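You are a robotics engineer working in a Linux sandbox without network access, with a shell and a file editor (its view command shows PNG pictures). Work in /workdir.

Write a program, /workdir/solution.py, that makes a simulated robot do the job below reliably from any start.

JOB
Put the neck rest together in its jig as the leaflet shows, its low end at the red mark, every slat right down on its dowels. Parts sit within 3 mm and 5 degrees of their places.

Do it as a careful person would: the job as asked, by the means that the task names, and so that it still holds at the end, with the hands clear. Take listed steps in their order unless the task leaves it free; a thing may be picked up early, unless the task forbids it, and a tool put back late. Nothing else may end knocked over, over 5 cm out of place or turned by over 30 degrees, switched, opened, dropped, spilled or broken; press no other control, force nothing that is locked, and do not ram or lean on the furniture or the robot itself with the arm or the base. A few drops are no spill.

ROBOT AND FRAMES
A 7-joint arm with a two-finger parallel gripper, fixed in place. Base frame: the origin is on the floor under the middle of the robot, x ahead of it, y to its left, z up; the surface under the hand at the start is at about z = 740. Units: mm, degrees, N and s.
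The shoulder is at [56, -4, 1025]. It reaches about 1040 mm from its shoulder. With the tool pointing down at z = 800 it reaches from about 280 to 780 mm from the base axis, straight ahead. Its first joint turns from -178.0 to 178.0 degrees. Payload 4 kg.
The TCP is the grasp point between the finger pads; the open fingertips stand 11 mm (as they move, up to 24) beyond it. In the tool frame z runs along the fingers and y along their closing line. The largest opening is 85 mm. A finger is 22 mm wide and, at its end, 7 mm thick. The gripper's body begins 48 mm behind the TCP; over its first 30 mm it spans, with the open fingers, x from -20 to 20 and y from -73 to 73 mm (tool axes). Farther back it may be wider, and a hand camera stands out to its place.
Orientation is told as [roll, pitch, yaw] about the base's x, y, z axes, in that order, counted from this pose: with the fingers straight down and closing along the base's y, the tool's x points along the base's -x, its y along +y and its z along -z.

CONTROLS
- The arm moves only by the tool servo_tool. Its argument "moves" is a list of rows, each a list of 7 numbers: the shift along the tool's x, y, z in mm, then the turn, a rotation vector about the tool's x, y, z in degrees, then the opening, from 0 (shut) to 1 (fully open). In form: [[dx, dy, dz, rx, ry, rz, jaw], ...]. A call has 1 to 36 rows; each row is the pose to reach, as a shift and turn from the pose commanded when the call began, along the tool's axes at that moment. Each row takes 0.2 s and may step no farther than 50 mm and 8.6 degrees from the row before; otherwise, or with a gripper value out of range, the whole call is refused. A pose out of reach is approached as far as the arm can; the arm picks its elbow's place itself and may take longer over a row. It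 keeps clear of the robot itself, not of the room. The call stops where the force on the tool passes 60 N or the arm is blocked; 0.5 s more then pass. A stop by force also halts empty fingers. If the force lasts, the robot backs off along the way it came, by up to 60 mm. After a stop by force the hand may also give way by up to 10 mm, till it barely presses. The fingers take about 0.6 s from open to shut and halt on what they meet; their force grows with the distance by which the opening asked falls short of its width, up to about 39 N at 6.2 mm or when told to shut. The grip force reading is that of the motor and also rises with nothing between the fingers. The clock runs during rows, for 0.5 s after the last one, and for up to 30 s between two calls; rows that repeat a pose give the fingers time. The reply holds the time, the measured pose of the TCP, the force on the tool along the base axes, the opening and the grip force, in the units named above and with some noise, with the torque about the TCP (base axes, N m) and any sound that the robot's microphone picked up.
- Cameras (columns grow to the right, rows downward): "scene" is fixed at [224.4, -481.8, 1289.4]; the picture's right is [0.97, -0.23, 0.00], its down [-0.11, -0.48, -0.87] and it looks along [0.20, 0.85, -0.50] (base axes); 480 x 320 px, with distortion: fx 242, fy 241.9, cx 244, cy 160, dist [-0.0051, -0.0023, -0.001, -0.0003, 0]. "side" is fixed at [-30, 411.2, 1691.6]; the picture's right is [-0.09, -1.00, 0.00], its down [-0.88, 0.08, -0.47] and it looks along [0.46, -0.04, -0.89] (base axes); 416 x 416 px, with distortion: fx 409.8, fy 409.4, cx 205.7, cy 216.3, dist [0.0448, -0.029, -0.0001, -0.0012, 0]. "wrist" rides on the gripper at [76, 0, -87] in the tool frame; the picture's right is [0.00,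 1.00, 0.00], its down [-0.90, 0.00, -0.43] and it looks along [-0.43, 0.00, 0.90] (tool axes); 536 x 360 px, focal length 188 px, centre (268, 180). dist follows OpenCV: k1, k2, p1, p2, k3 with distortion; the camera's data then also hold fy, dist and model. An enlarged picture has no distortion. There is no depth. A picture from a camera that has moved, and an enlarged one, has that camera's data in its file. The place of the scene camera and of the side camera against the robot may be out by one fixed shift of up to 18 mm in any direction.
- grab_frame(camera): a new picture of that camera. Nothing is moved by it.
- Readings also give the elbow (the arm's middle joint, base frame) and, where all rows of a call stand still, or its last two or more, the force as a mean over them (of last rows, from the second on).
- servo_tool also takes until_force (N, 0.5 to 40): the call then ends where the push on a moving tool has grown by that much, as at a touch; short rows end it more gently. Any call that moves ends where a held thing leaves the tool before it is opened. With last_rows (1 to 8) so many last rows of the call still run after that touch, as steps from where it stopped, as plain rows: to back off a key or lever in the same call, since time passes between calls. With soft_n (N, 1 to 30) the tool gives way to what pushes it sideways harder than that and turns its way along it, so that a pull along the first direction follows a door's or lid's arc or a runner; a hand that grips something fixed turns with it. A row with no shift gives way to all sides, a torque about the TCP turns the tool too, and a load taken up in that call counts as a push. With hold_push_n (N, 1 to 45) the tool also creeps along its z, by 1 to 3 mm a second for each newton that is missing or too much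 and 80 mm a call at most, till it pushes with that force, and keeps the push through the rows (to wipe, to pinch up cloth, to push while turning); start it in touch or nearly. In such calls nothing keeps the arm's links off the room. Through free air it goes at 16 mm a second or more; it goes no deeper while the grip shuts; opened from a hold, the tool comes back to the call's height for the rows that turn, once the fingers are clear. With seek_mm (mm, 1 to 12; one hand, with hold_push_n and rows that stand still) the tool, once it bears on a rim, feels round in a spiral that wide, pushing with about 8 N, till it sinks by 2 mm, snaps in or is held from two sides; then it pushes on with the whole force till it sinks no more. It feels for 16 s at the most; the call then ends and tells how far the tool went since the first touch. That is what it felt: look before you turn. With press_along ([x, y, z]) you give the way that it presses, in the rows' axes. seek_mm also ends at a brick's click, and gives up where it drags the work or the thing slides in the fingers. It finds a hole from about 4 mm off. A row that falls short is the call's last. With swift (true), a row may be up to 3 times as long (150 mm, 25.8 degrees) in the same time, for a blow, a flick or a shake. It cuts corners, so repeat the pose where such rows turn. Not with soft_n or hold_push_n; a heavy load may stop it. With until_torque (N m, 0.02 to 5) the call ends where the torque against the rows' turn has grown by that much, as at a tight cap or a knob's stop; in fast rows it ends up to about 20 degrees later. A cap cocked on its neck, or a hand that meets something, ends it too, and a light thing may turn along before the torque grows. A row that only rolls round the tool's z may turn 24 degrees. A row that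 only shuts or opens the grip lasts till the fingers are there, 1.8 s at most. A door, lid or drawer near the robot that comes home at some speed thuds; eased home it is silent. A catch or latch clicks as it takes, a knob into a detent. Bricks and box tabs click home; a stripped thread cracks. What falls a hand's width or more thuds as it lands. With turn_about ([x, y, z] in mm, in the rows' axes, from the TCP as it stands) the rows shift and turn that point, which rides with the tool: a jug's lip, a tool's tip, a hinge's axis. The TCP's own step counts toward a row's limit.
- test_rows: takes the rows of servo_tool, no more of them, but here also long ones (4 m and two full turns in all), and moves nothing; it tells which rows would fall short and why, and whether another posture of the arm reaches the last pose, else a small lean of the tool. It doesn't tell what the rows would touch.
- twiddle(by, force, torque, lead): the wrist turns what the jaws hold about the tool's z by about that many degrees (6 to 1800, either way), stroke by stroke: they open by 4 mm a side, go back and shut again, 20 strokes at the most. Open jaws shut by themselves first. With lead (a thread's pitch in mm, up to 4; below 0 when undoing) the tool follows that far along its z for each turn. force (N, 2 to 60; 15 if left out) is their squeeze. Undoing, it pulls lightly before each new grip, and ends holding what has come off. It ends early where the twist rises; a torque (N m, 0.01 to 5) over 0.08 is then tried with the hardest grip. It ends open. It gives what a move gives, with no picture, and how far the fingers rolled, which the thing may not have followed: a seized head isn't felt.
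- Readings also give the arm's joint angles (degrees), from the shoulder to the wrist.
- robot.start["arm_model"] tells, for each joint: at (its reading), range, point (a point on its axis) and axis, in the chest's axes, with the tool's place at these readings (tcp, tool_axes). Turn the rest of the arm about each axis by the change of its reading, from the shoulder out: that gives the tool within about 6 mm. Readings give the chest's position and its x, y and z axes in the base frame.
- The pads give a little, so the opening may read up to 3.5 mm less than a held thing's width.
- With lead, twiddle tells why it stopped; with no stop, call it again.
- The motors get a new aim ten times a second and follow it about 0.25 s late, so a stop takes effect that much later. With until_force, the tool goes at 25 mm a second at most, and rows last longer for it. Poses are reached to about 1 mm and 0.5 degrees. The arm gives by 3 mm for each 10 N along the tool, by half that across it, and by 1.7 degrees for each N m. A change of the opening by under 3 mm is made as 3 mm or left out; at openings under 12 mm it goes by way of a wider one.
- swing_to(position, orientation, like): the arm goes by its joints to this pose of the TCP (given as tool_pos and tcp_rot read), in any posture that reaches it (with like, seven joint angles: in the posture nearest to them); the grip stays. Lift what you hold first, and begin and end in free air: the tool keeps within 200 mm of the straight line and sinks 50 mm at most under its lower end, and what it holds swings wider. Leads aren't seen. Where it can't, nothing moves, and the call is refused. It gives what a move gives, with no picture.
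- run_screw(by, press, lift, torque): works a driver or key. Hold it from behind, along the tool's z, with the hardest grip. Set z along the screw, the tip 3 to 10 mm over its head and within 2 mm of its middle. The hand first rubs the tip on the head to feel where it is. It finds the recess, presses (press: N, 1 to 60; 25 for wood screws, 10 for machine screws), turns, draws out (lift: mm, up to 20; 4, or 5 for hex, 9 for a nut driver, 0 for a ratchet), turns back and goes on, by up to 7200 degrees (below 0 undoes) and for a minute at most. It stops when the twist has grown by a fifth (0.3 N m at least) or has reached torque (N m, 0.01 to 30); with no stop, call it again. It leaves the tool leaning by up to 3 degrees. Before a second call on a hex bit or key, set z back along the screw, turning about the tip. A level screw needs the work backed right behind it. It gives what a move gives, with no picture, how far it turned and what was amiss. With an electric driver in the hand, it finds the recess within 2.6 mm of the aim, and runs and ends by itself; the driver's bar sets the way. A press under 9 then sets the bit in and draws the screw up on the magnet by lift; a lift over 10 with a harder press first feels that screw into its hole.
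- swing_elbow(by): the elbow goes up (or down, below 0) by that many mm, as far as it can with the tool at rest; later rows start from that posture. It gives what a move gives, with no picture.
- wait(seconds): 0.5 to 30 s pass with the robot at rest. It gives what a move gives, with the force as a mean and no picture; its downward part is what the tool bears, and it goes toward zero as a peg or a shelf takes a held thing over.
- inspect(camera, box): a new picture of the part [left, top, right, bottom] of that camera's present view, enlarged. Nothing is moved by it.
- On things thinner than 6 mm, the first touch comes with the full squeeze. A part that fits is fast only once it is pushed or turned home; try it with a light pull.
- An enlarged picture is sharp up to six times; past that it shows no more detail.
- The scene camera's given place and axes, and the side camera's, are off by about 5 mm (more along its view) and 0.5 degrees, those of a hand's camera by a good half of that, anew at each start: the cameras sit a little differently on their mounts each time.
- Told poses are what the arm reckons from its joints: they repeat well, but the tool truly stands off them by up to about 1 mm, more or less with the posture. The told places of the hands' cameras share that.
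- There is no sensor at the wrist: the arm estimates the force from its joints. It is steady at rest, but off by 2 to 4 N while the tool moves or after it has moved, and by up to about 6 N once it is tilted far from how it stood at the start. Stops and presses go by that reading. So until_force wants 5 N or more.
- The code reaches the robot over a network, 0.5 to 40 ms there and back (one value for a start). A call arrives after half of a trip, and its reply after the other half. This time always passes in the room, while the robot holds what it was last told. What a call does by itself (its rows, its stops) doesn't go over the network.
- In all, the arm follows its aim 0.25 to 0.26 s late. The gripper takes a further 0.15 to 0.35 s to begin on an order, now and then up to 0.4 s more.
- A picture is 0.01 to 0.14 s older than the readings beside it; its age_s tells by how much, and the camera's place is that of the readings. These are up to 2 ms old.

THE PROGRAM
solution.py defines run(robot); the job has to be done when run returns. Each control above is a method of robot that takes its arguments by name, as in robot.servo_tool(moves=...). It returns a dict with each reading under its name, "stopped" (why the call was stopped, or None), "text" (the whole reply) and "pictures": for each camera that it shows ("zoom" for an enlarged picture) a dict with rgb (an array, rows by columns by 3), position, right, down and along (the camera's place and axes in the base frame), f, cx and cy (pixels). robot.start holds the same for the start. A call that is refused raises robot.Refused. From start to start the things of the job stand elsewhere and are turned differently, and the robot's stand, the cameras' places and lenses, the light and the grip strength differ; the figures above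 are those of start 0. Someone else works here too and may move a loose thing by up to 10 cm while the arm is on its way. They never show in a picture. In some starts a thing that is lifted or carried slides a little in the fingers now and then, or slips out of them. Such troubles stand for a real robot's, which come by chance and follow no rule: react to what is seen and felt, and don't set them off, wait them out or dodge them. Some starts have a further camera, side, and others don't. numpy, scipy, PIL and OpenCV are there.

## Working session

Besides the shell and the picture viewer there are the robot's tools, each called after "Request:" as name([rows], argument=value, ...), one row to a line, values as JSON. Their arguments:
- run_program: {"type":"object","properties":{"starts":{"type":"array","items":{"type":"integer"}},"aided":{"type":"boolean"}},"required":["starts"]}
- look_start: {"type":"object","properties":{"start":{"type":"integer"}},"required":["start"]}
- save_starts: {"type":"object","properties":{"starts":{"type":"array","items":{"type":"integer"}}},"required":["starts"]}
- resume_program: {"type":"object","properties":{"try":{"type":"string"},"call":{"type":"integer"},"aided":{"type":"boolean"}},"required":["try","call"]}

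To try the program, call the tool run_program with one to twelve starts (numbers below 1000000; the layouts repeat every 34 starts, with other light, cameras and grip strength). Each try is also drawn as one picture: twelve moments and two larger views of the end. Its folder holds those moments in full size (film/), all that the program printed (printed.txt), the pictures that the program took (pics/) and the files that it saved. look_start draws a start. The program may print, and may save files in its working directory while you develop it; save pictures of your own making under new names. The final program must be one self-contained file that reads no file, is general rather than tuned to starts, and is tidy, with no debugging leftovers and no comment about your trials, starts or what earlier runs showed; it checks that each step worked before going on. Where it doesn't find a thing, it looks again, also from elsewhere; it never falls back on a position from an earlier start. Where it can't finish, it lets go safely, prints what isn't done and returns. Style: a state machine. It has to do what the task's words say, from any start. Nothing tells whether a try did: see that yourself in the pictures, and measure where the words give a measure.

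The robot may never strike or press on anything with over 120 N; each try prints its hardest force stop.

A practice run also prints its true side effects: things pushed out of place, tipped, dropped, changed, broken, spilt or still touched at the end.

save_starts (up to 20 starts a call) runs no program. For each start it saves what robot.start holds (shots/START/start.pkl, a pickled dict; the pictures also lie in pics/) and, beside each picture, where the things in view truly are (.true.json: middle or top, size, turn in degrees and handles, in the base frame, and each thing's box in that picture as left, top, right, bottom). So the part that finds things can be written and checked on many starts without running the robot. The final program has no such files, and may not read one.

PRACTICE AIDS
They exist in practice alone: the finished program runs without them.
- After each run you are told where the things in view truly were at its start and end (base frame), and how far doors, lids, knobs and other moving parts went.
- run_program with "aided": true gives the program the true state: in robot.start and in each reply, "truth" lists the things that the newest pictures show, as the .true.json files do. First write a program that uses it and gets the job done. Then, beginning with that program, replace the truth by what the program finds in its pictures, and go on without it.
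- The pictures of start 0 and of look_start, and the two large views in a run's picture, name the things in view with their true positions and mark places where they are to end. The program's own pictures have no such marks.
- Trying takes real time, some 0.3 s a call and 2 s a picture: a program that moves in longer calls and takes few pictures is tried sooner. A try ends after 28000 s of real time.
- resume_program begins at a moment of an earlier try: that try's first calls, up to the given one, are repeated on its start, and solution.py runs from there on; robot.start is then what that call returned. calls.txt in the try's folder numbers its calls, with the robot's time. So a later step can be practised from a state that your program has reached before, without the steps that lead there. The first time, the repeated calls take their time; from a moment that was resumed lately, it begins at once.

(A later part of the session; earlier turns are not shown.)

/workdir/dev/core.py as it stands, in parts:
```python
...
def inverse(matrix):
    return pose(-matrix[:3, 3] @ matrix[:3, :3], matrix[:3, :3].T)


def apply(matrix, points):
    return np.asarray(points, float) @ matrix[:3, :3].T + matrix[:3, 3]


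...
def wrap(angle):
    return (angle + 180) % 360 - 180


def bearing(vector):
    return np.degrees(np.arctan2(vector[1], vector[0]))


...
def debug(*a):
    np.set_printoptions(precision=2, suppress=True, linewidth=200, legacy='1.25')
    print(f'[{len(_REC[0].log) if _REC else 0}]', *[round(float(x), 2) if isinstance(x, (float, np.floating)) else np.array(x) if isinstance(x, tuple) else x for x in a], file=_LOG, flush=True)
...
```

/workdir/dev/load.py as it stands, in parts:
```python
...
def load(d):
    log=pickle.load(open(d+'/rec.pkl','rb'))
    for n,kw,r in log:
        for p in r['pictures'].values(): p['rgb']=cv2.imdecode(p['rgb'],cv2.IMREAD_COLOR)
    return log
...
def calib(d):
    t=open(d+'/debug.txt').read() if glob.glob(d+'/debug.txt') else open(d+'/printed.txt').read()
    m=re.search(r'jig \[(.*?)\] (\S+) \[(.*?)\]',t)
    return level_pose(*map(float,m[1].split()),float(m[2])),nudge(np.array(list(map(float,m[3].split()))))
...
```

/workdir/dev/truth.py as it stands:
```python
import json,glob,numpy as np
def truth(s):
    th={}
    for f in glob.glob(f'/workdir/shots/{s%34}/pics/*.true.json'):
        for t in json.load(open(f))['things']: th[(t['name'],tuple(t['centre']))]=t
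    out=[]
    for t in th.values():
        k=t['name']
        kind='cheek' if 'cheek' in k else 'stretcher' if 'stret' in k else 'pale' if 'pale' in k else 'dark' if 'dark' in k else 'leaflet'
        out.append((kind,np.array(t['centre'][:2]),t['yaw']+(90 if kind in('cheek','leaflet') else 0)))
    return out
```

Request:
run_program(starts=[0,2,4,6,7,11,15,20,22,23,24,28], aided=true)

```text
start 0: the program ran to its end; ended at 1240 s after 513 calls; force stops 0; side effects: none; picture: runs/037_start0/film.png
truly, at the start (base frame, mm): notched stretcher middle [443.0, 486.0, 754.0], turned -137.0 degrees; notched stretcher middle [354.0, 466.0, 754.0], turned 45.0 degrees; dowelled cheek middle [291.0, 624.0, 793.0], turned -45.0 degrees; dowelled cheek middle [170.0, 617.0, 793.0], turned -49.0 degrees; pale drilled slat middle [661.0, 178.0, 747.0], turned 49.0 degrees; dark drilled slat middle [766.0, 35.0, 747.0], turned 44.0 degrees; pale drilled slat middle [719.0, 152.0, 747.0], turned 44.0 degrees; pale drilled slat middle [712.0, 61.0, 747.0], turned 46.0 degrees; pale drilled slat middle [344.0, 536.0, 747.0], turned -133.0 degrees; dark drilled slat middle [268.0, 538.0, 747.0], turned 45.0 degrees; pale drilled slat middle [877.0, 36.0, 747.0], turned 34.0 degrees
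truly, at the end (base frame, mm): notched stretcher middle [562.0, 350.0, 766.0], turned 135.0 degrees; notched stretcher middle [463.0, 251.0, 766.0], turned -45.0 degrees; dowelled cheek middle [583.0, 230.0, 805.0], turned -45.0 degrees; dowelled cheek middle [441.0, 371.0, 805.0], turned -45.0 degrees; pale drilled slat middle [429.0, 218.0, 793.0], turned 135.0 degrees; dark drilled slat middle [457.0, 246.0, 798.0], turned 135.0 degrees; pale drilled slat middle [484.0, 273.0, 807.0], turned -45.0 degrees; pale drilled slat middle [510.0, 299.0, 820.0], turned -45.0 degrees; pale drilled slat middle [594.0, 382.0, 851.0], turned 135.0 degrees; dark drilled slat middle [564.0, 353.0, 847.0], turned -45.0 degrees; pale drilled slat middle [536.0, 325.0, 835.0], turned -45.0 degrees
In state 'insert': forced drop
In state 'insert': the part slipped out of the fingers
In state 'insert': the part slipped out of the fingers
In state 'insert': forced drop
In state 'insert': forced drop
In state 'insert': forced drop
In state 'insert': forced drop
In state 'take': the part slipped out of the fingers
In state 'insert': the part slipped out of the fingers

start 2: the program ran to its end; ended at 1524 s after 576 calls; force stops 0; side effects: none; picture: runs/037_start2/film.png
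truly, at the start (base frame, mm): notched stretcher middle [296.0, 485.0, 754.0], turned 50.0 degrees; notched stretcher middle [241.0, 494.0, 754.0], turned 45.0 degrees; dowelled cheek middle [136.0, 617.0, 793.0], turned -44.0 degrees; dowelled cheek middle [69.0, 679.0, 793.0], turned -61.0 degrees; pale drilled slat middle [510.0, 182.0, 747.0], turned 36.0 degrees; dark drilled slat middle [705.0, 108.0, 747.0], turned 37.0 degrees; pale drilled slat middle [579.0, 156.0, 747.0], turned 45.0 degrees; pale drilled slat middle [589.0, 94.0, 747.0], turned 43.0 degrees; pale drilled slat middle [259.0, 588.0, 747.0], turned 50.0 degrees; dark drilled slat middle [168.0, 585.0, 747.0], turned 45.0 degrees; pale drilled slat middle [719.0, -7.0, 747.0], turned -124.0 degrees
truly, at the end (base frame, mm): notched stretcher middle [456.0, 386.0, 766.0], turned 135.0 degrees; notched stretcher middle [357.0, 287.0, 766.0], turned -45.0 degrees; dowelled cheek middle [477.0, 266.0, 805.0], turned -45.0 degrees; dowelled cheek middle [336.0, 407.0, 805.0], turned -45.0 degrees; pale drilled slat middle [324.0, 254.0, 793.0], turned -45.0 degrees; dark drilled slat middle [352.0, 282.0, 798.0], turned -45.0 degrees; pale drilled slat middle [379.0, 309.0, 807.0], turned -45.0 degrees; pale drilled slat middle [431.0, 361.0, 835.0], turned -45.0 degrees; pale drilled slat middle [405.0, 335.0, 820.0], turned -45.0 degrees; dark drilled slat middle [459.0, 389.0, 847.0], turned -45.0 degrees; pale drilled slat middle [489.0, 418.0, 851.0], turned 135.0 degrees; leaflet middle [678.0, 558.0, 873.0], turned -45.0 degrees
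In state 'insert': forced drop
In state 'insert': forced drop
In state 'insert': forced drop
In state 'take': the part slipped out of the fingers
In state 'insert': forced drop
In state 'insert': forced drop
In state 'take': the fingers did not shut on the part
In state 'take': the fingers did not shut on the part
In state 'take': the fingers did not shut on the part
In state 'carry_aside': the part slipped out of the fingers
In state 'take': the part slipped out of the fingers

start 4: the program ran to its end; ended at 1173 s after 477 calls; force stops 0; side effects: none; picture: runs/037_start4/film.png
truly, at the start (base frame, mm): notched stretcher middle [321.0, 511.0, 754.0], turned 41.0 degrees; notched stretcher middle [293.0, 559.0, 754.0], turned 49.0 degrees; dowelled cheek middle [183.0, 668.0, 793.0], turned -41.0 degrees; dowelled cheek middle [153.0, 744.0, 793.0], turned -40.0 degrees; pale drilled slat middle [630.0, 279.0, 747.0], turned 44.0 degrees; dark drilled slat middle [715.0, 142.0, 747.0], turned 43.0 degrees; pale drilled slat middle [628.0, 198.0, 747.0], turned 47.0 degrees; pale drilled slat middle [623.0, 121.0, 747.0], turned 44.0 degrees; pale drilled slat middle [312.0, 649.0, 747.0], turned 43.0 degrees; dark drilled slat middle [197.0, 609.0, 747.0], turned 45.0 degrees; pale drilled slat middle [796.0, 72.0, 747.0], turned 30.0 degrees
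truly, at the end (base frame, mm): notched stretcher middle [492.0, 421.0, 766.0], turned 135.0 degrees; notched stretcher middle [393.0, 322.0, 766.0], turned -45.0 degrees; dowelled cheek middle [513.0, 301.0, 805.0], turned -45.0 degrees; dowelled cheek middle [371.0, 443.0, 805.0], turned -45.0 degrees; pale drilled slat middle [360.0, 290.0, 793.0], turned -45.0 degrees; dark drilled slat middle [494.0, 424.0, 847.0], turned -45.0 degrees; pale drilled slat middle [466.0, 397.0, 835.0], turned -45.0 degrees; pale drilled slat middle [523.0, 454.0, 851.0], turned -45.0 degrees; pale drilled slat middle [414.0, 344.0, 807.0], turned -45.0 degrees; dark drilled slat middle [387.0, 317.0, 798.0], turned -45.0 degrees; pale drilled slat middle [440.0, 370.0, 820.0], turned -45.0 degrees; leaflet middle [720.0, 575.0, 873.0], turned -43.0 degrees
In state 'insert': forced drop
In state 'insert': forced drop
In state 'insert': forced drop
In state 'insert': forced drop
In state 'insert': forced drop

start 6: the program ran to its end; ended at 1077 s after 464 calls; force stops 0; side effects: none; picture: runs/037_start6/film.png
truly, at the start (base frame, mm): notched stretcher middle [490.0, 522.0, 754.0], turned 39.0 degrees; notched stretcher middle [389.0, 525.0, 754.0], turned 45.0 degrees; dowelled cheek middle [255.0, 590.0, 793.0], turned -46.0 degrees; dowelled cheek middle [284.0, 698.0, 793.0], turned -40.0 degrees; pale drilled slat middle [657.0, 192.0, 747.0], turned 50.0 degrees; dark drilled slat middle [824.0, 100.0, 747.0], turned 43.0 degrees; pale drilled slat middle [729.0, 163.0, 747.0], turned 47.0 degrees; pale drilled slat middle [776.0, 132.0, 747.0], turned 47.0 degrees; pale drilled slat middle [360.0, 560.0, 747.0], turned 43.0 degrees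; dark drilled slat middle [303.0, 573.0, 747.0], turned 45.0 degrees; pale drilled slat middle [921.0, 59.0, 747.0], turned -134.0 degrees
truly, at the end (base frame, mm): notched stretcher middle [598.0, 385.0, 766.0], turned -45.0 degrees; notched stretcher middle [499.0, 286.0, 766.0], turned -45.0 degrees; dowelled cheek middle [619.0, 265.0, 805.0], turned -45.0 degrees; dowelled cheek middle [477.0, 406.0, 805.0], turned -45.0 degrees; pale drilled slat middle [466.0, 253.0, 793.0], turned -45.0 degrees; dark drilled slat middle [493.0, 280.0, 798.0], turned -45.0 degrees; pale drilled slat middle [520.0, 307.0, 807.0], turned -45.0 degrees; pale drilled slat middle [546.0, 333.0, 820.0], turned -45.0 degrees; pale drilled slat middle [572.0, 360.0, 835.0], turned -45.0 degrees; dark drilled slat middle [600.0, 388.0, 847.0], turned -45.0 degrees; pale drilled slat middle [630.0, 417.0, 851.0], turned 135.0 degrees
In state 'insert': forced drop
In state 'insert': forced drop
In state 'insert': forced drop
In state 'insert': forced drop
In state 'insert': forced drop

start 7: the program ran to its end; ended at 1592 s after 621 calls; force stops 0; side effects: none; picture: runs/037_start7/film.png
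truly, at the start (base frame, mm): notched stretcher middle [469.0, 178.0, 754.0], turned -6.0 degrees; notched stretcher middle [457.0, 223.0, 754.0], turned 0.0 degrees; dowelled cheek middle [466.0, 402.0, 793.0], turned -87.0 degrees; dowelled cheek middle [457.0, 468.0, 793.0], turned -86.0 degrees; pale drilled slat middle [452.0, -199.0, 747.0], turned -2.0 degrees; dark drilled slat middle [455.0, -363.0, 747.0], turned -1.0 degrees; pale drilled slat middle [456.0, -262.0, 747.0], turned 1.0 degrees; pale drilled slat middle [470.0, -308.0, 747.0], turned 0.0 degrees; pale drilled slat middle [437.0, 269.0, 747.0], turned -1.0 degrees; dark drilled slat middle [446.0, 344.0, 747.0], turned 3.0 degrees; pale drilled slat middle [503.0, -462.0, 747.0], turned -19.0 degrees
truly, at the end (base frame, mm): notched stretcher middle [545.0, 0.0, 766.0], turned 90.0 degrees; notched stretcher middle [405.0, 0.0, 766.0], turned -90.0 degrees; dowelled cheek middle [475.0, -100.0, 805.0], turned -90.0 degrees; dowelled cheek middle [474.0, 100.0, 805.0], turned -90.0 degrees; pale drilled slat middle [534.0, 164.0, 747.0], turned -179.0 degrees; dark drilled slat middle [397.0, 0.0, 798.0], turned -90.0 degrees; pale drilled slat middle [509.0, 0.0, 835.0], turned -90.0 degrees; pale drilled slat middle [472.0, 0.0, 820.0], turned -90.0 degrees; pale drilled slat middle [435.0, 0.0, 807.0], turned -90.0 degrees; dark drilled slat middle [548.0, 0.0, 847.0], turned -90.0 degrees; pale drilled slat middle [358.0, 0.0, 793.0], turned -90.0 degrees
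In state 'insert': forced drop
In state 'insert': forced drop
In state 'insert': forced drop
In state 'approach': the part is no longer where it was seen
In state 'insert': the part slipped out of the fingers
In state 'insert': forced drop
In state 'choose': a pale part cannot be taken
In state 'choose': a pale part cannot be taken
In state 'choose': a pale part cannot be taken
In state 'choose': a pale part cannot be taken
In state 'choose': a pale part cannot be taken
In state 'choose': a pale part cannot be taken
In state 'choose': a pale part cannot be taken
In state 'choose': a pale part cannot be taken
In state 'choose': a pale part cannot be taken
In state 'choose': a pale part cannot be taken
In state 'choose': a pale part cannot be taken
In state 'choose': a pale part cannot be taken
In state 'choose': a pale part cannot be taken
In state 'choose': a pale part cannot be taken
In state 'choose': a pale part cannot be taken
In state 'choose': a pale part cannot be taken
In state 'choose': a pale part cannot be taken
Not done: part 11 (pale)

start 11: the program ran to its end; ended at 855 s after 386 calls; force stops 0; side effects: none; picture: runs/037_start11/film.png
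truly, at the start (base frame, mm): notched stretcher middle [428.0, 464.0, 754.0], turned 40.0 degrees; notched stretcher middle [407.0, 517.0, 754.0], turned -138.0 degrees; dowelled cheek middle [266.0, 612.0, 793.0], turned -42.0 degrees; dowelled cheek middle [213.0, 681.0, 793.0], turned -30.0 degrees; pale drilled slat middle [731.0, 263.0, 747.0], turned -127.0 degrees; dark drilled slat middle [789.0, 64.0, 747.0], turned 47.0 degrees; pale drilled slat middle [739.0, 159.0, 747.0], turned 45.0 degrees; pale drilled slat middle [762.0, 115.0, 747.0], turned 45.0 degrees; pale drilled slat middle [398.0, 582.0, 747.0], turned 45.0 degrees; dark drilled slat middle [318.0, 581.0, 747.0], turned 48.0 degrees; pale drilled slat middle [910.0, 99.0, 747.0], turned 41.0 degrees
truly, at the end (base frame, mm): notched stretcher middle [597.0, 386.0, 766.0], turned -45.0 degrees; notched stretcher middle [498.0, 287.0, 766.0], turned 135.0 degrees; dowelled cheek middle [477.0, 408.0, 805.0], turned -45.0 degrees; dowelled cheek middle [619.0, 266.0, 805.0], turned -45.0 degrees; pale drilled slat middle [466.0, 254.0, 793.0], turned 135.0 degrees; dark drilled slat middle [601.0, 389.0, 847.0], turned -45.0 degrees; pale drilled slat middle [546.0, 335.0, 820.0], turned -45.0 degrees; pale drilled slat middle [573.0, 361.0, 835.0], turned -45.0 degrees; pale drilled slat middle [520.0, 309.0, 807.0], turned -45.0 degrees; dark drilled slat middle [493.0, 282.0, 798.0], turned -45.0 degrees; pale drilled slat middle [630.0, 419.0, 851.0], turned -45.0 degrees
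In state 'insert': forced drop
In state 'insert': forced drop
In state 'insert': forced drop
In state 'insert': forced drop
In state 'insert': forced drop

start 15: the program ran to its end; ended at 1200 s after 482 calls; force stops 0; side effects: none; picture: runs/037_start15/film.png
truly, at the start (base frame, mm): notched stretcher middle [426.0, 69.0, 754.0], turned 5.0 degrees; notched stretcher middle [471.0, 113.0, 754.0], turned 0.0 degrees; dowelled cheek middle [512.0, 292.0, 793.0], turned -86.0 degrees; dowelled cheek middle [444.0, 375.0, 793.0], turned -76.0 degrees; pale drilled slat middle [466.0, -289.0, 747.0], turned 2.0 degrees; dark drilled slat middle [510.0, -482.0, 747.0], turned -4.0 degrees; pale drilled slat middle [458.0, -349.0, 747.0], turned -2.0 degrees; pale drilled slat middle [501.0, -413.0, 747.0], turned 2.0 degrees; pale drilled slat middle [470.0, 183.0, 747.0], turned 0.0 degrees; dark drilled slat middle [435.0, 230.0, 747.0], turned 0.0 degrees; pale drilled slat middle [535.0, -555.0, 747.0], turned -1.0 degrees
truly, at the end (base frame, mm): notched stretcher middle [545.0, -100.0, 766.0], turned -90.0 degrees; notched stretcher middle [405.0, -100.0, 766.0], turned 90.0 degrees; dowelled cheek middle [475.0, -201.0, 805.0], turned -90.0 degrees; dowelled cheek middle [475.0, -1.0, 805.0], turned -90.0 degrees; pale drilled slat middle [358.0, -100.0, 793.0], turned 90.0 degrees; dark drilled slat middle [397.0, -100.0, 798.0], turned -90.0 degrees; pale drilled slat middle [435.0, -100.0, 807.0], turned 90.0 degrees; pale drilled slat middle [472.0, -100.0, 820.0], turned -90.0 degrees; pale drilled slat middle [591.0, -101.0, 851.0], turned -90.0 degrees; dark drilled slat middle [549.0, -101.0, 847.0], turned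 -90.0 degrees; pale drilled slat middle [510.0, -101.0, 835.0], turned 90.0 degrees
In state 'approach': the part is no longer where it was seen
In state 'insert': forced drop
In state 'insert': forced drop
In state 'insert': forced drop
In state 'insert': forced drop
In state 'insert': forced drop

start 20: the program ran to its end; ended at 1141 s after 464 calls; force stops 0; side effects: none; picture: runs/037_start20/film.png
truly, at the start (base frame, mm): notched stretcher middle [239.0, 487.0, 754.0], turned 42.0 degrees; notched stretcher middle [199.0, 521.0, 754.0], turned 47.0 degrees; dowelled cheek middle [86.0, 642.0, 793.0], turned -45.0 degrees; dowelled cheek middle [9.0, 662.0, 793.0], turned -47.0 degrees; pale drilled slat middle [517.0, 243.0, 747.0], turned 50.0 degrees; dark drilled slat middle [654.0, 112.0, 747.0], turned 54.0 degrees; pale drilled slat middle [573.0, 208.0, 747.0], turned 47.0 degrees; pale drilled slat middle [585.0, 150.0, 747.0], turned 45.0 degrees; pale drilled slat middle [150.0, 557.0, 747.0], turned 48.0 degrees; dark drilled slat middle [122.0, 610.0, 747.0], turned 46.0 degrees; pale drilled slat middle [719.0, 66.0, 747.0], turned 42.0 degrees; leaflet middle [568.0, 578.0, 873.0], turned -50.0 degrees
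truly, at the end (base frame, mm): notched stretcher middle [421.0, 421.0, 766.0], turned -45.0 degrees; notched stretcher middle [322.0, 322.0, 766.0], turned 135.0 degrees; dowelled cheek middle [442.0, 301.0, 805.0], turned -45.0 degrees; dowelled cheek middle [301.0, 442.0, 805.0], turned -45.0 degrees; pale drilled slat middle [290.0, 289.0, 793.0], turned 135.0 degrees; dark drilled slat middle [424.0, 424.0, 847.0], turned 135.0 degrees; pale drilled slat middle [396.0, 396.0, 835.0], turned -45.0 degrees; pale drilled slat middle [453.0, 454.0, 851.0], turned 135.0 degrees; pale drilled slat middle [344.0, 343.0, 807.0], turned 135.0 degrees; dark drilled slat middle [317.0, 316.0, 798.0], turned 135.0 degrees; pale drilled slat middle [370.0, 370.0, 820.0], turned 135.0 degrees; leaflet middle [568.0, 578.0, 873.0], turned -50.0 degrees
In state 'insert': forced drop
In state 'insert': forced drop
In state 'insert': forced drop
In state 'carry_aside': the part slipped out of the fingers
In state 'insert': forced drop
In state 'approach': the part is no longer where it was seen
In state 'insert': forced drop

start 22: the program ran to its end; ended at 1096 s after 470 calls; force stops 0; side effects: none; picture: runs/037_start22/film.png
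truly, at the start (base frame, mm): notched stretcher middle [249.0, 424.0, 754.0], turned 54.0 degrees; notched stretcher middle [241.0, 494.0, 754.0], turned 45.0 degrees; dowelled cheek middle [122.0, 616.0, 793.0], turned -48.0 degrees; dowelled cheek middle [100.0, 669.0, 793.0], turned -47.0 degrees; pale drilled slat middle [530.0, 194.0, 747.0], turned 48.0 degrees; dark drilled slat middle [657.0, 53.0, 747.0], turned 47.0 degrees; pale drilled slat middle [586.0, 150.0, 747.0], turned 45.0 degrees; pale drilled slat middle [627.0, 114.0, 747.0], turned 43.0 degrees; pale drilled slat middle [187.0, 511.0, 747.0], turned 40.0 degrees; dark drilled slat middle [162.0, 573.0, 747.0], turned 45.0 degrees; pale drilled slat middle [707.0, -11.0, 747.0], turned 35.0 degrees
truly, at the end (base frame, mm): notched stretcher middle [456.0, 385.0, 766.0], turned -45.0 degrees; notched stretcher middle [357.0, 286.0, 766.0], turned -45.0 degrees; dowelled cheek middle [477.0, 265.0, 805.0], turned -45.0 degrees; dowelled cheek middle [336.0, 406.0, 805.0], turned -45.0 degrees; pale drilled slat middle [324.0, 253.0, 793.0], turned -45.0 degrees; dark drilled slat middle [459.0, 388.0, 847.0], turned -45.0 degrees; pale drilled slat middle [431.0, 360.0, 835.0], turned -45.0 degrees; pale drilled slat middle [379.0, 308.0, 807.0], turned -45.0 degrees; pale drilled slat middle [489.0, 417.0, 851.0], turned -45.0 degrees; dark drilled slat middle [352.0, 281.0, 798.0], turned -45.0 degrees; pale drilled slat middle [405.0, 334.0, 820.0], turned -45.0 degrees; leaflet middle [621.0, 570.0, 873.0], turned -27.0 degrees
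In state 'insert': forced drop
In state 'insert': the part slipped out of the fingers
In state 'insert': forced drop
In state 'insert': forced drop
In state 'insert': forced drop
In state 'insert': the part slipped out of the fingers
In state 'insert': forced drop

start 23: the program ran to its end; ended at 1445 s after 498 calls; force stops 0; side effects: none; picture: runs/037_start23/film.png
truly, at the start (base frame, mm): notched stretcher middle [306.0, 429.0, 754.0], turned 46.0 degrees; notched stretcher middle [278.0, 477.0, 754.0], turned 48.0 degrees; dowelled cheek middle [233.0, 651.0, 793.0], turned -40.0 degrees; dowelled cheek middle [157.0, 673.0, 793.0], turned -40.0 degrees; pale drilled slat middle [576.0, 174.0, 747.0], turned 37.0 degrees; dark drilled slat middle [701.0, 41.0, 747.0], turned 47.0 degrees; pale drilled slat middle [617.0, 115.0, 747.0], turned 46.0 degrees; pale drilled slat middle [645.0, 61.0, 747.0], turned 46.0 degrees; pale drilled slat middle [217.0, 480.0, 747.0], turned 44.0 degrees; dark drilled slat middle [197.0, 538.0, 747.0], turned 45.0 degrees; pale drilled slat middle [742.0, -29.0, 747.0], turned -131.0 degrees
truly, at the end (base frame, mm): notched stretcher middle [491.0, 350.0, 766.0], turned -45.0 degrees; notched stretcher middle [392.0, 251.0, 766.0], turned -45.0 degrees; dowelled cheek middle [513.0, 230.0, 805.0], turned -45.0 degrees; dowelled cheek middle [371.0, 371.0, 805.0], turned -45.0 degrees; pale drilled slat middle [359.0, 218.0, 793.0], turned -45.0 degrees; dark drilled slat middle [387.0, 245.0, 798.0], turned -45.0 degrees; pale drilled slat middle [414.0, 272.0, 807.0], turned -45.0 degrees; pale drilled slat middle [440.0, 298.0, 820.0], turned -45.0 degrees; pale drilled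 slat middle [523.0, 382.0, 851.0], turned -45.0 degrees; dark drilled slat middle [494.0, 353.0, 847.0], turned -45.0 degrees; pale drilled slat middle [466.0, 325.0, 835.0], turned 135.0 degrees; leaflet middle [694.0, 484.0, 873.0], turned -56.0 degrees
In state 'insert': forced drop
In state 'insert': forced drop
In state 'survey': the part that went astray has not been found yet
In state 'take': the part slipped out of the fingers
In state 'insert': forced drop
In state 'insert': forced drop
In state 'insert': forced drop

start 24: the program ran to its end; ended at 1196 s after 503 calls; force stops 0; side effects: none; picture: runs/037_start24/film.png
truly, at the start (base frame, mm): notched stretcher middle [336.0, 455.0, 754.0], turned 50.0 degrees; notched stretcher middle [276.0, 459.0, 754.0], turned 45.0 degrees; dowelled cheek middle [147.0, 579.0, 793.0], turned -45.0 degrees; dowelled cheek middle [89.0, 635.0, 793.0], turned -45.0 degrees; pale drilled slat middle [623.0, 218.0, 747.0], turned 44.0 degrees; dark drilled slat middle [706.0, 32.0, 747.0], turned 46.0 degrees; pale drilled slat middle [641.0, 143.0, 747.0], turned 42.0 degrees; pale drilled slat middle [643.0, 53.0, 747.0], turned 43.0 degrees; pale drilled slat middle [277.0, 524.0, 747.0], turned 44.0 degrees; dark drilled slat middle [174.0, 521.0, 747.0], turned -132.0 degrees; pale drilled slat middle [739.0, -45.0, 747.0], turned 58.0 degrees; leaflet middle [694.0, 553.0, 873.0], turned -40.0 degrees
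truly, at the end (base frame, mm): notched stretcher middle [491.0, 350.0, 766.0], turned -45.0 degrees; notched stretcher middle [392.0, 251.0, 766.0], turned -45.0 degrees; dowelled cheek middle [512.0, 230.0, 805.0], turned -45.0 degrees; dowelled cheek middle [371.0, 371.0, 805.0], turned -45.0 degrees; pale drilled slat middle [359.0, 218.0, 793.0], turned -45.0 degrees; dark drilled slat middle [386.0, 246.0, 798.0], turned -45.0 degrees; pale drilled slat middle [414.0, 273.0, 807.0], turned -45.0 degrees; pale drilled slat middle [440.0, 299.0, 820.0], turned -45.0 degrees; pale drilled slat middle [466.0, 325.0, 835.0], turned -45.0 degrees; dark drilled slat middle [494.0, 353.0, 847.0], turned -45.0 degrees; pale drilled slat middle [566.0, 411.0, 747.0], turned -39.0 degrees
In state 'insert': forced drop
In state 'insert': forced drop
In state 'insert': forced drop
In state 'approach': the part is no longer where it was seen
In state 'insert': forced drop
In state 'insert': forced drop
In state 'choose': a pale part cannot be taken
In state 'choose': a pale part cannot be taken
In state 'choose': a pale part cannot be taken
In state 'choose': a pale part cannot be taken
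In state 'choose': a pale part cannot be taken
In state 'choose': a pale part cannot be taken
In state 'choose': a pale part cannot be taken
In state 'choose': a pale part cannot be taken
In state 'choose': a pale part cannot be taken
In state 'choose': a pale part cannot be taken
In state 'choose': a pale part cannot be taken
In state 'choose': a pale part cannot be taken
In state 'choose': a pale part cannot be taken
In state 'choose': a pale part cannot be taken
In state 'choose': a pale part cannot be taken
In state 'choose': a pale part cannot be taken
Not done: part 11 (pale)

start 28: the program ran to its end; ended at 1127 s after 464 calls; force stops 0; side effects: none; picture: runs/037_start28/film.png
truly, at the start (base frame, mm): notched stretcher middle [248.0, 491.0, 754.0], turned 47.0 degrees; notched stretcher middle [245.0, 563.0, 754.0], turned 50.0 degrees; dowelled cheek middle [117.0, 659.0, 793.0], turned -44.0 degrees; dowelled cheek middle [22.0, 645.0, 793.0], turned -41.0 degrees; pale drilled slat middle [527.0, 256.0, 747.0], turned 50.0 degrees; dark drilled slat middle [722.0, 173.0, 747.0], turned 43.0 degrees; pale drilled slat middle [544.0, 181.0, 747.0], turned 42.0 degrees; pale drilled slat middle [636.0, 169.0, 747.0], turned 43.0 degrees; pale drilled slat middle [149.0, 543.0, 747.0], turned 45.0 degrees; dark drilled slat middle [133.0, 598.0, 747.0], turned 44.0 degrees; pale drilled slat middle [700.0, 52.0, 747.0], turned 39.0 degrees
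truly, at the end (base frame, mm): notched stretcher middle [420.0, 421.0, 766.0], turned -45.0 degrees; notched stretcher middle [322.0, 321.0, 766.0], turned 135.0 degrees; dowelled cheek middle [300.0, 442.0, 805.0], turned -45.0 degrees; dowelled cheek middle [442.0, 300.0, 805.0], turned -45.0 degrees; pale drilled slat middle [289.0, 288.0, 793.0], turned 135.0 degrees; dark drilled slat middle [316.0, 316.0, 798.0], turned -45.0 degrees; pale drilled slat middle [452.0, 453.0, 851.0], turned 135.0 degrees; pale drilled slat middle [395.0, 395.0, 835.0], turned 135.0 degrees; pale drilled slat middle [369.0, 369.0, 820.0], turned 135.0 degrees; dark drilled slat middle [423.0, 424.0, 847.0], turned 135.0 degrees; pale drilled slat middle [343.0, 343.0, 807.0], turned 135.0 degrees; leaflet middle [559.0, 639.0, 873.0], turned -50.0 degrees
In state 'insert': forced drop
In state 'insert': forced drop
In state 'insert': forced drop
In state 'insert': forced drop
In state 'insert': forced drop
```

```bash
cd /workdir; cat > dev/t38.py <<'E'
from load import *
import json
rows=[]
for s in range(34):
    t=None
    for f in glob.glob(f'/workdir/shots/{s}/**/*.true.json',recursive=True):
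        j=json.load(open(f)); j=j.get('things',j) if isinstance(j,dict) else j
        for x in j:
            if 'leaflet' in x['name']: t=x
    ds=[d for d in sorted(glob.glob('/workdir/runs/0[1-3]*_start*')) if int(d.split('start')[1])%34==s and glob.glob(d+'/debug.txt')]
    if not ds: continue
    jig,m=calib(ds[-1])
    if t is None:
        for n,kw,r in pickle.load(open(ds[-1]+'/rec.pkl','rb')):
            for x in r.get('truth',[]) if isinstance(r.get('truth',[]),list) else r['truth'].get('things',[]):
                if 'leaflet' in x['name']: t=x
    if t is None: print(s,'none'); continue
    c=apply(inverse(jig),t['centre']); yaw=wrap(t['yaw']+90-bearing(jig[:3,0]))
    print(s,c.round(),round(yaw),t.get('size'),t.get('tilt'))
E
python3 dev/t38.py; python3 - <<'E'
import cv2,numpy as np,glob
o=[cv2.resize(cv2.imread(sorted(glob.glob(f'/workdir/runs/037_start{s}/pics/*_zoom.png')+glob.glob(f'/workdir/runs/037_start{s}/pics/*_wrist.png'))[k]),(536,360)) for s in (7,24) for k in (-3,-2,-1)]
cv2.imwrite('/workdir/view/a.png',np.vstack([np.hstack(o[:3]),np.hstack(o[3:])]))
E
```

```text
0 [365.  -8. 121.] -3 [420.0, 193.0, 265.0] 0
1 [348.  43. 121.] -8 [420.0, 193.0, 265.0] 0
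2 [348. -34. 121.] 0 [420.0, 193.0, 265.0] 0
3 [315.  45. 121.] 17 [420.0, 193.0, 265.0] 0
4 [341. -53. 121.] 2 [420.0, 193.0, 265.0] 0
5 [338. 106. 121.] 2 [420.0, 193.0, 265.0] 0
6 [373.  48. 122.] -1 [420.0, 193.0, 265.0] 0
7 [378.  60. 121.] -4 [420.0, 193.0, 265.0] 0
8 [385.  32. 121.] -1 [420.0, 193.0, 265.0] 0
9 [ 362. -121.  121.] -3 [420.0, 193.0, 265.0] 0
10 [322.  28. 122.] -10 [420.0, 193.0, 265.0] 0
11 [370. -54. 122.] 5 [420.0, 193.0, 265.0] 0
12 [ 357. -106.  121.] -10 [420.0, 193.0, 265.0] 0
13 [330.  73. 121.] 9 [420.0, 193.0, 265.0] 0
14 [351.  -5. 121.] -1 [420.0, 193.0, 265.0] 0
15 [373. -51. 121.] -4 [420.0, 193.0, 265.0] 0
16 [286. -77. 121.] -2 [420.0, 193.0, 265.0] 0
17 [342. -64. 121.] 13 [420.0, 193.0, 265.0] 0
18 [307.  96. 121.] -18 [420.0, 193.0, 265.0] 0
19 [316.  36. 121.] -1 [420.0, 193.0, 265.0] 0
20 [284.   6. 120.] -5 [420.0, 193.0, 265.0] 0
21 [320.  51. 122.] 15 [420.0, 193.0, 265.0] 0
22 [317.  14. 120.] 18 [420.0, 193.0, 265.0] 0
23 [308. -48. 121.] -11 [420.0, 193.0, 265.0] 0
24 [357.  -1. 121.] 5 [420.0, 193.0, 265.0] 0
25 [354. -41. 122.] -7 [420.0, 193.0, 265.0] 0
26 [319.  96. 121.] 15 [420.0, 193.0, 265.0] 0
27 [360.  21. 121.] 7 [420.0, 193.0, 265.0] 0
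28 [324.  56. 122.] -5 [420.0, 193.0, 265.0] 0
30 [342. 114. 122.] -10 [420.0, 193.0, 265.0] 0
31 [335.  94. 121.] 2 [420.0, 193.0, 265.0] 0
32 [362.  81. 121.] 2 [420.0, 193.0, 265.0] 0
33 [ 361. -132.  121.] -9 [420.0, 193.0, 265.0] 0
```

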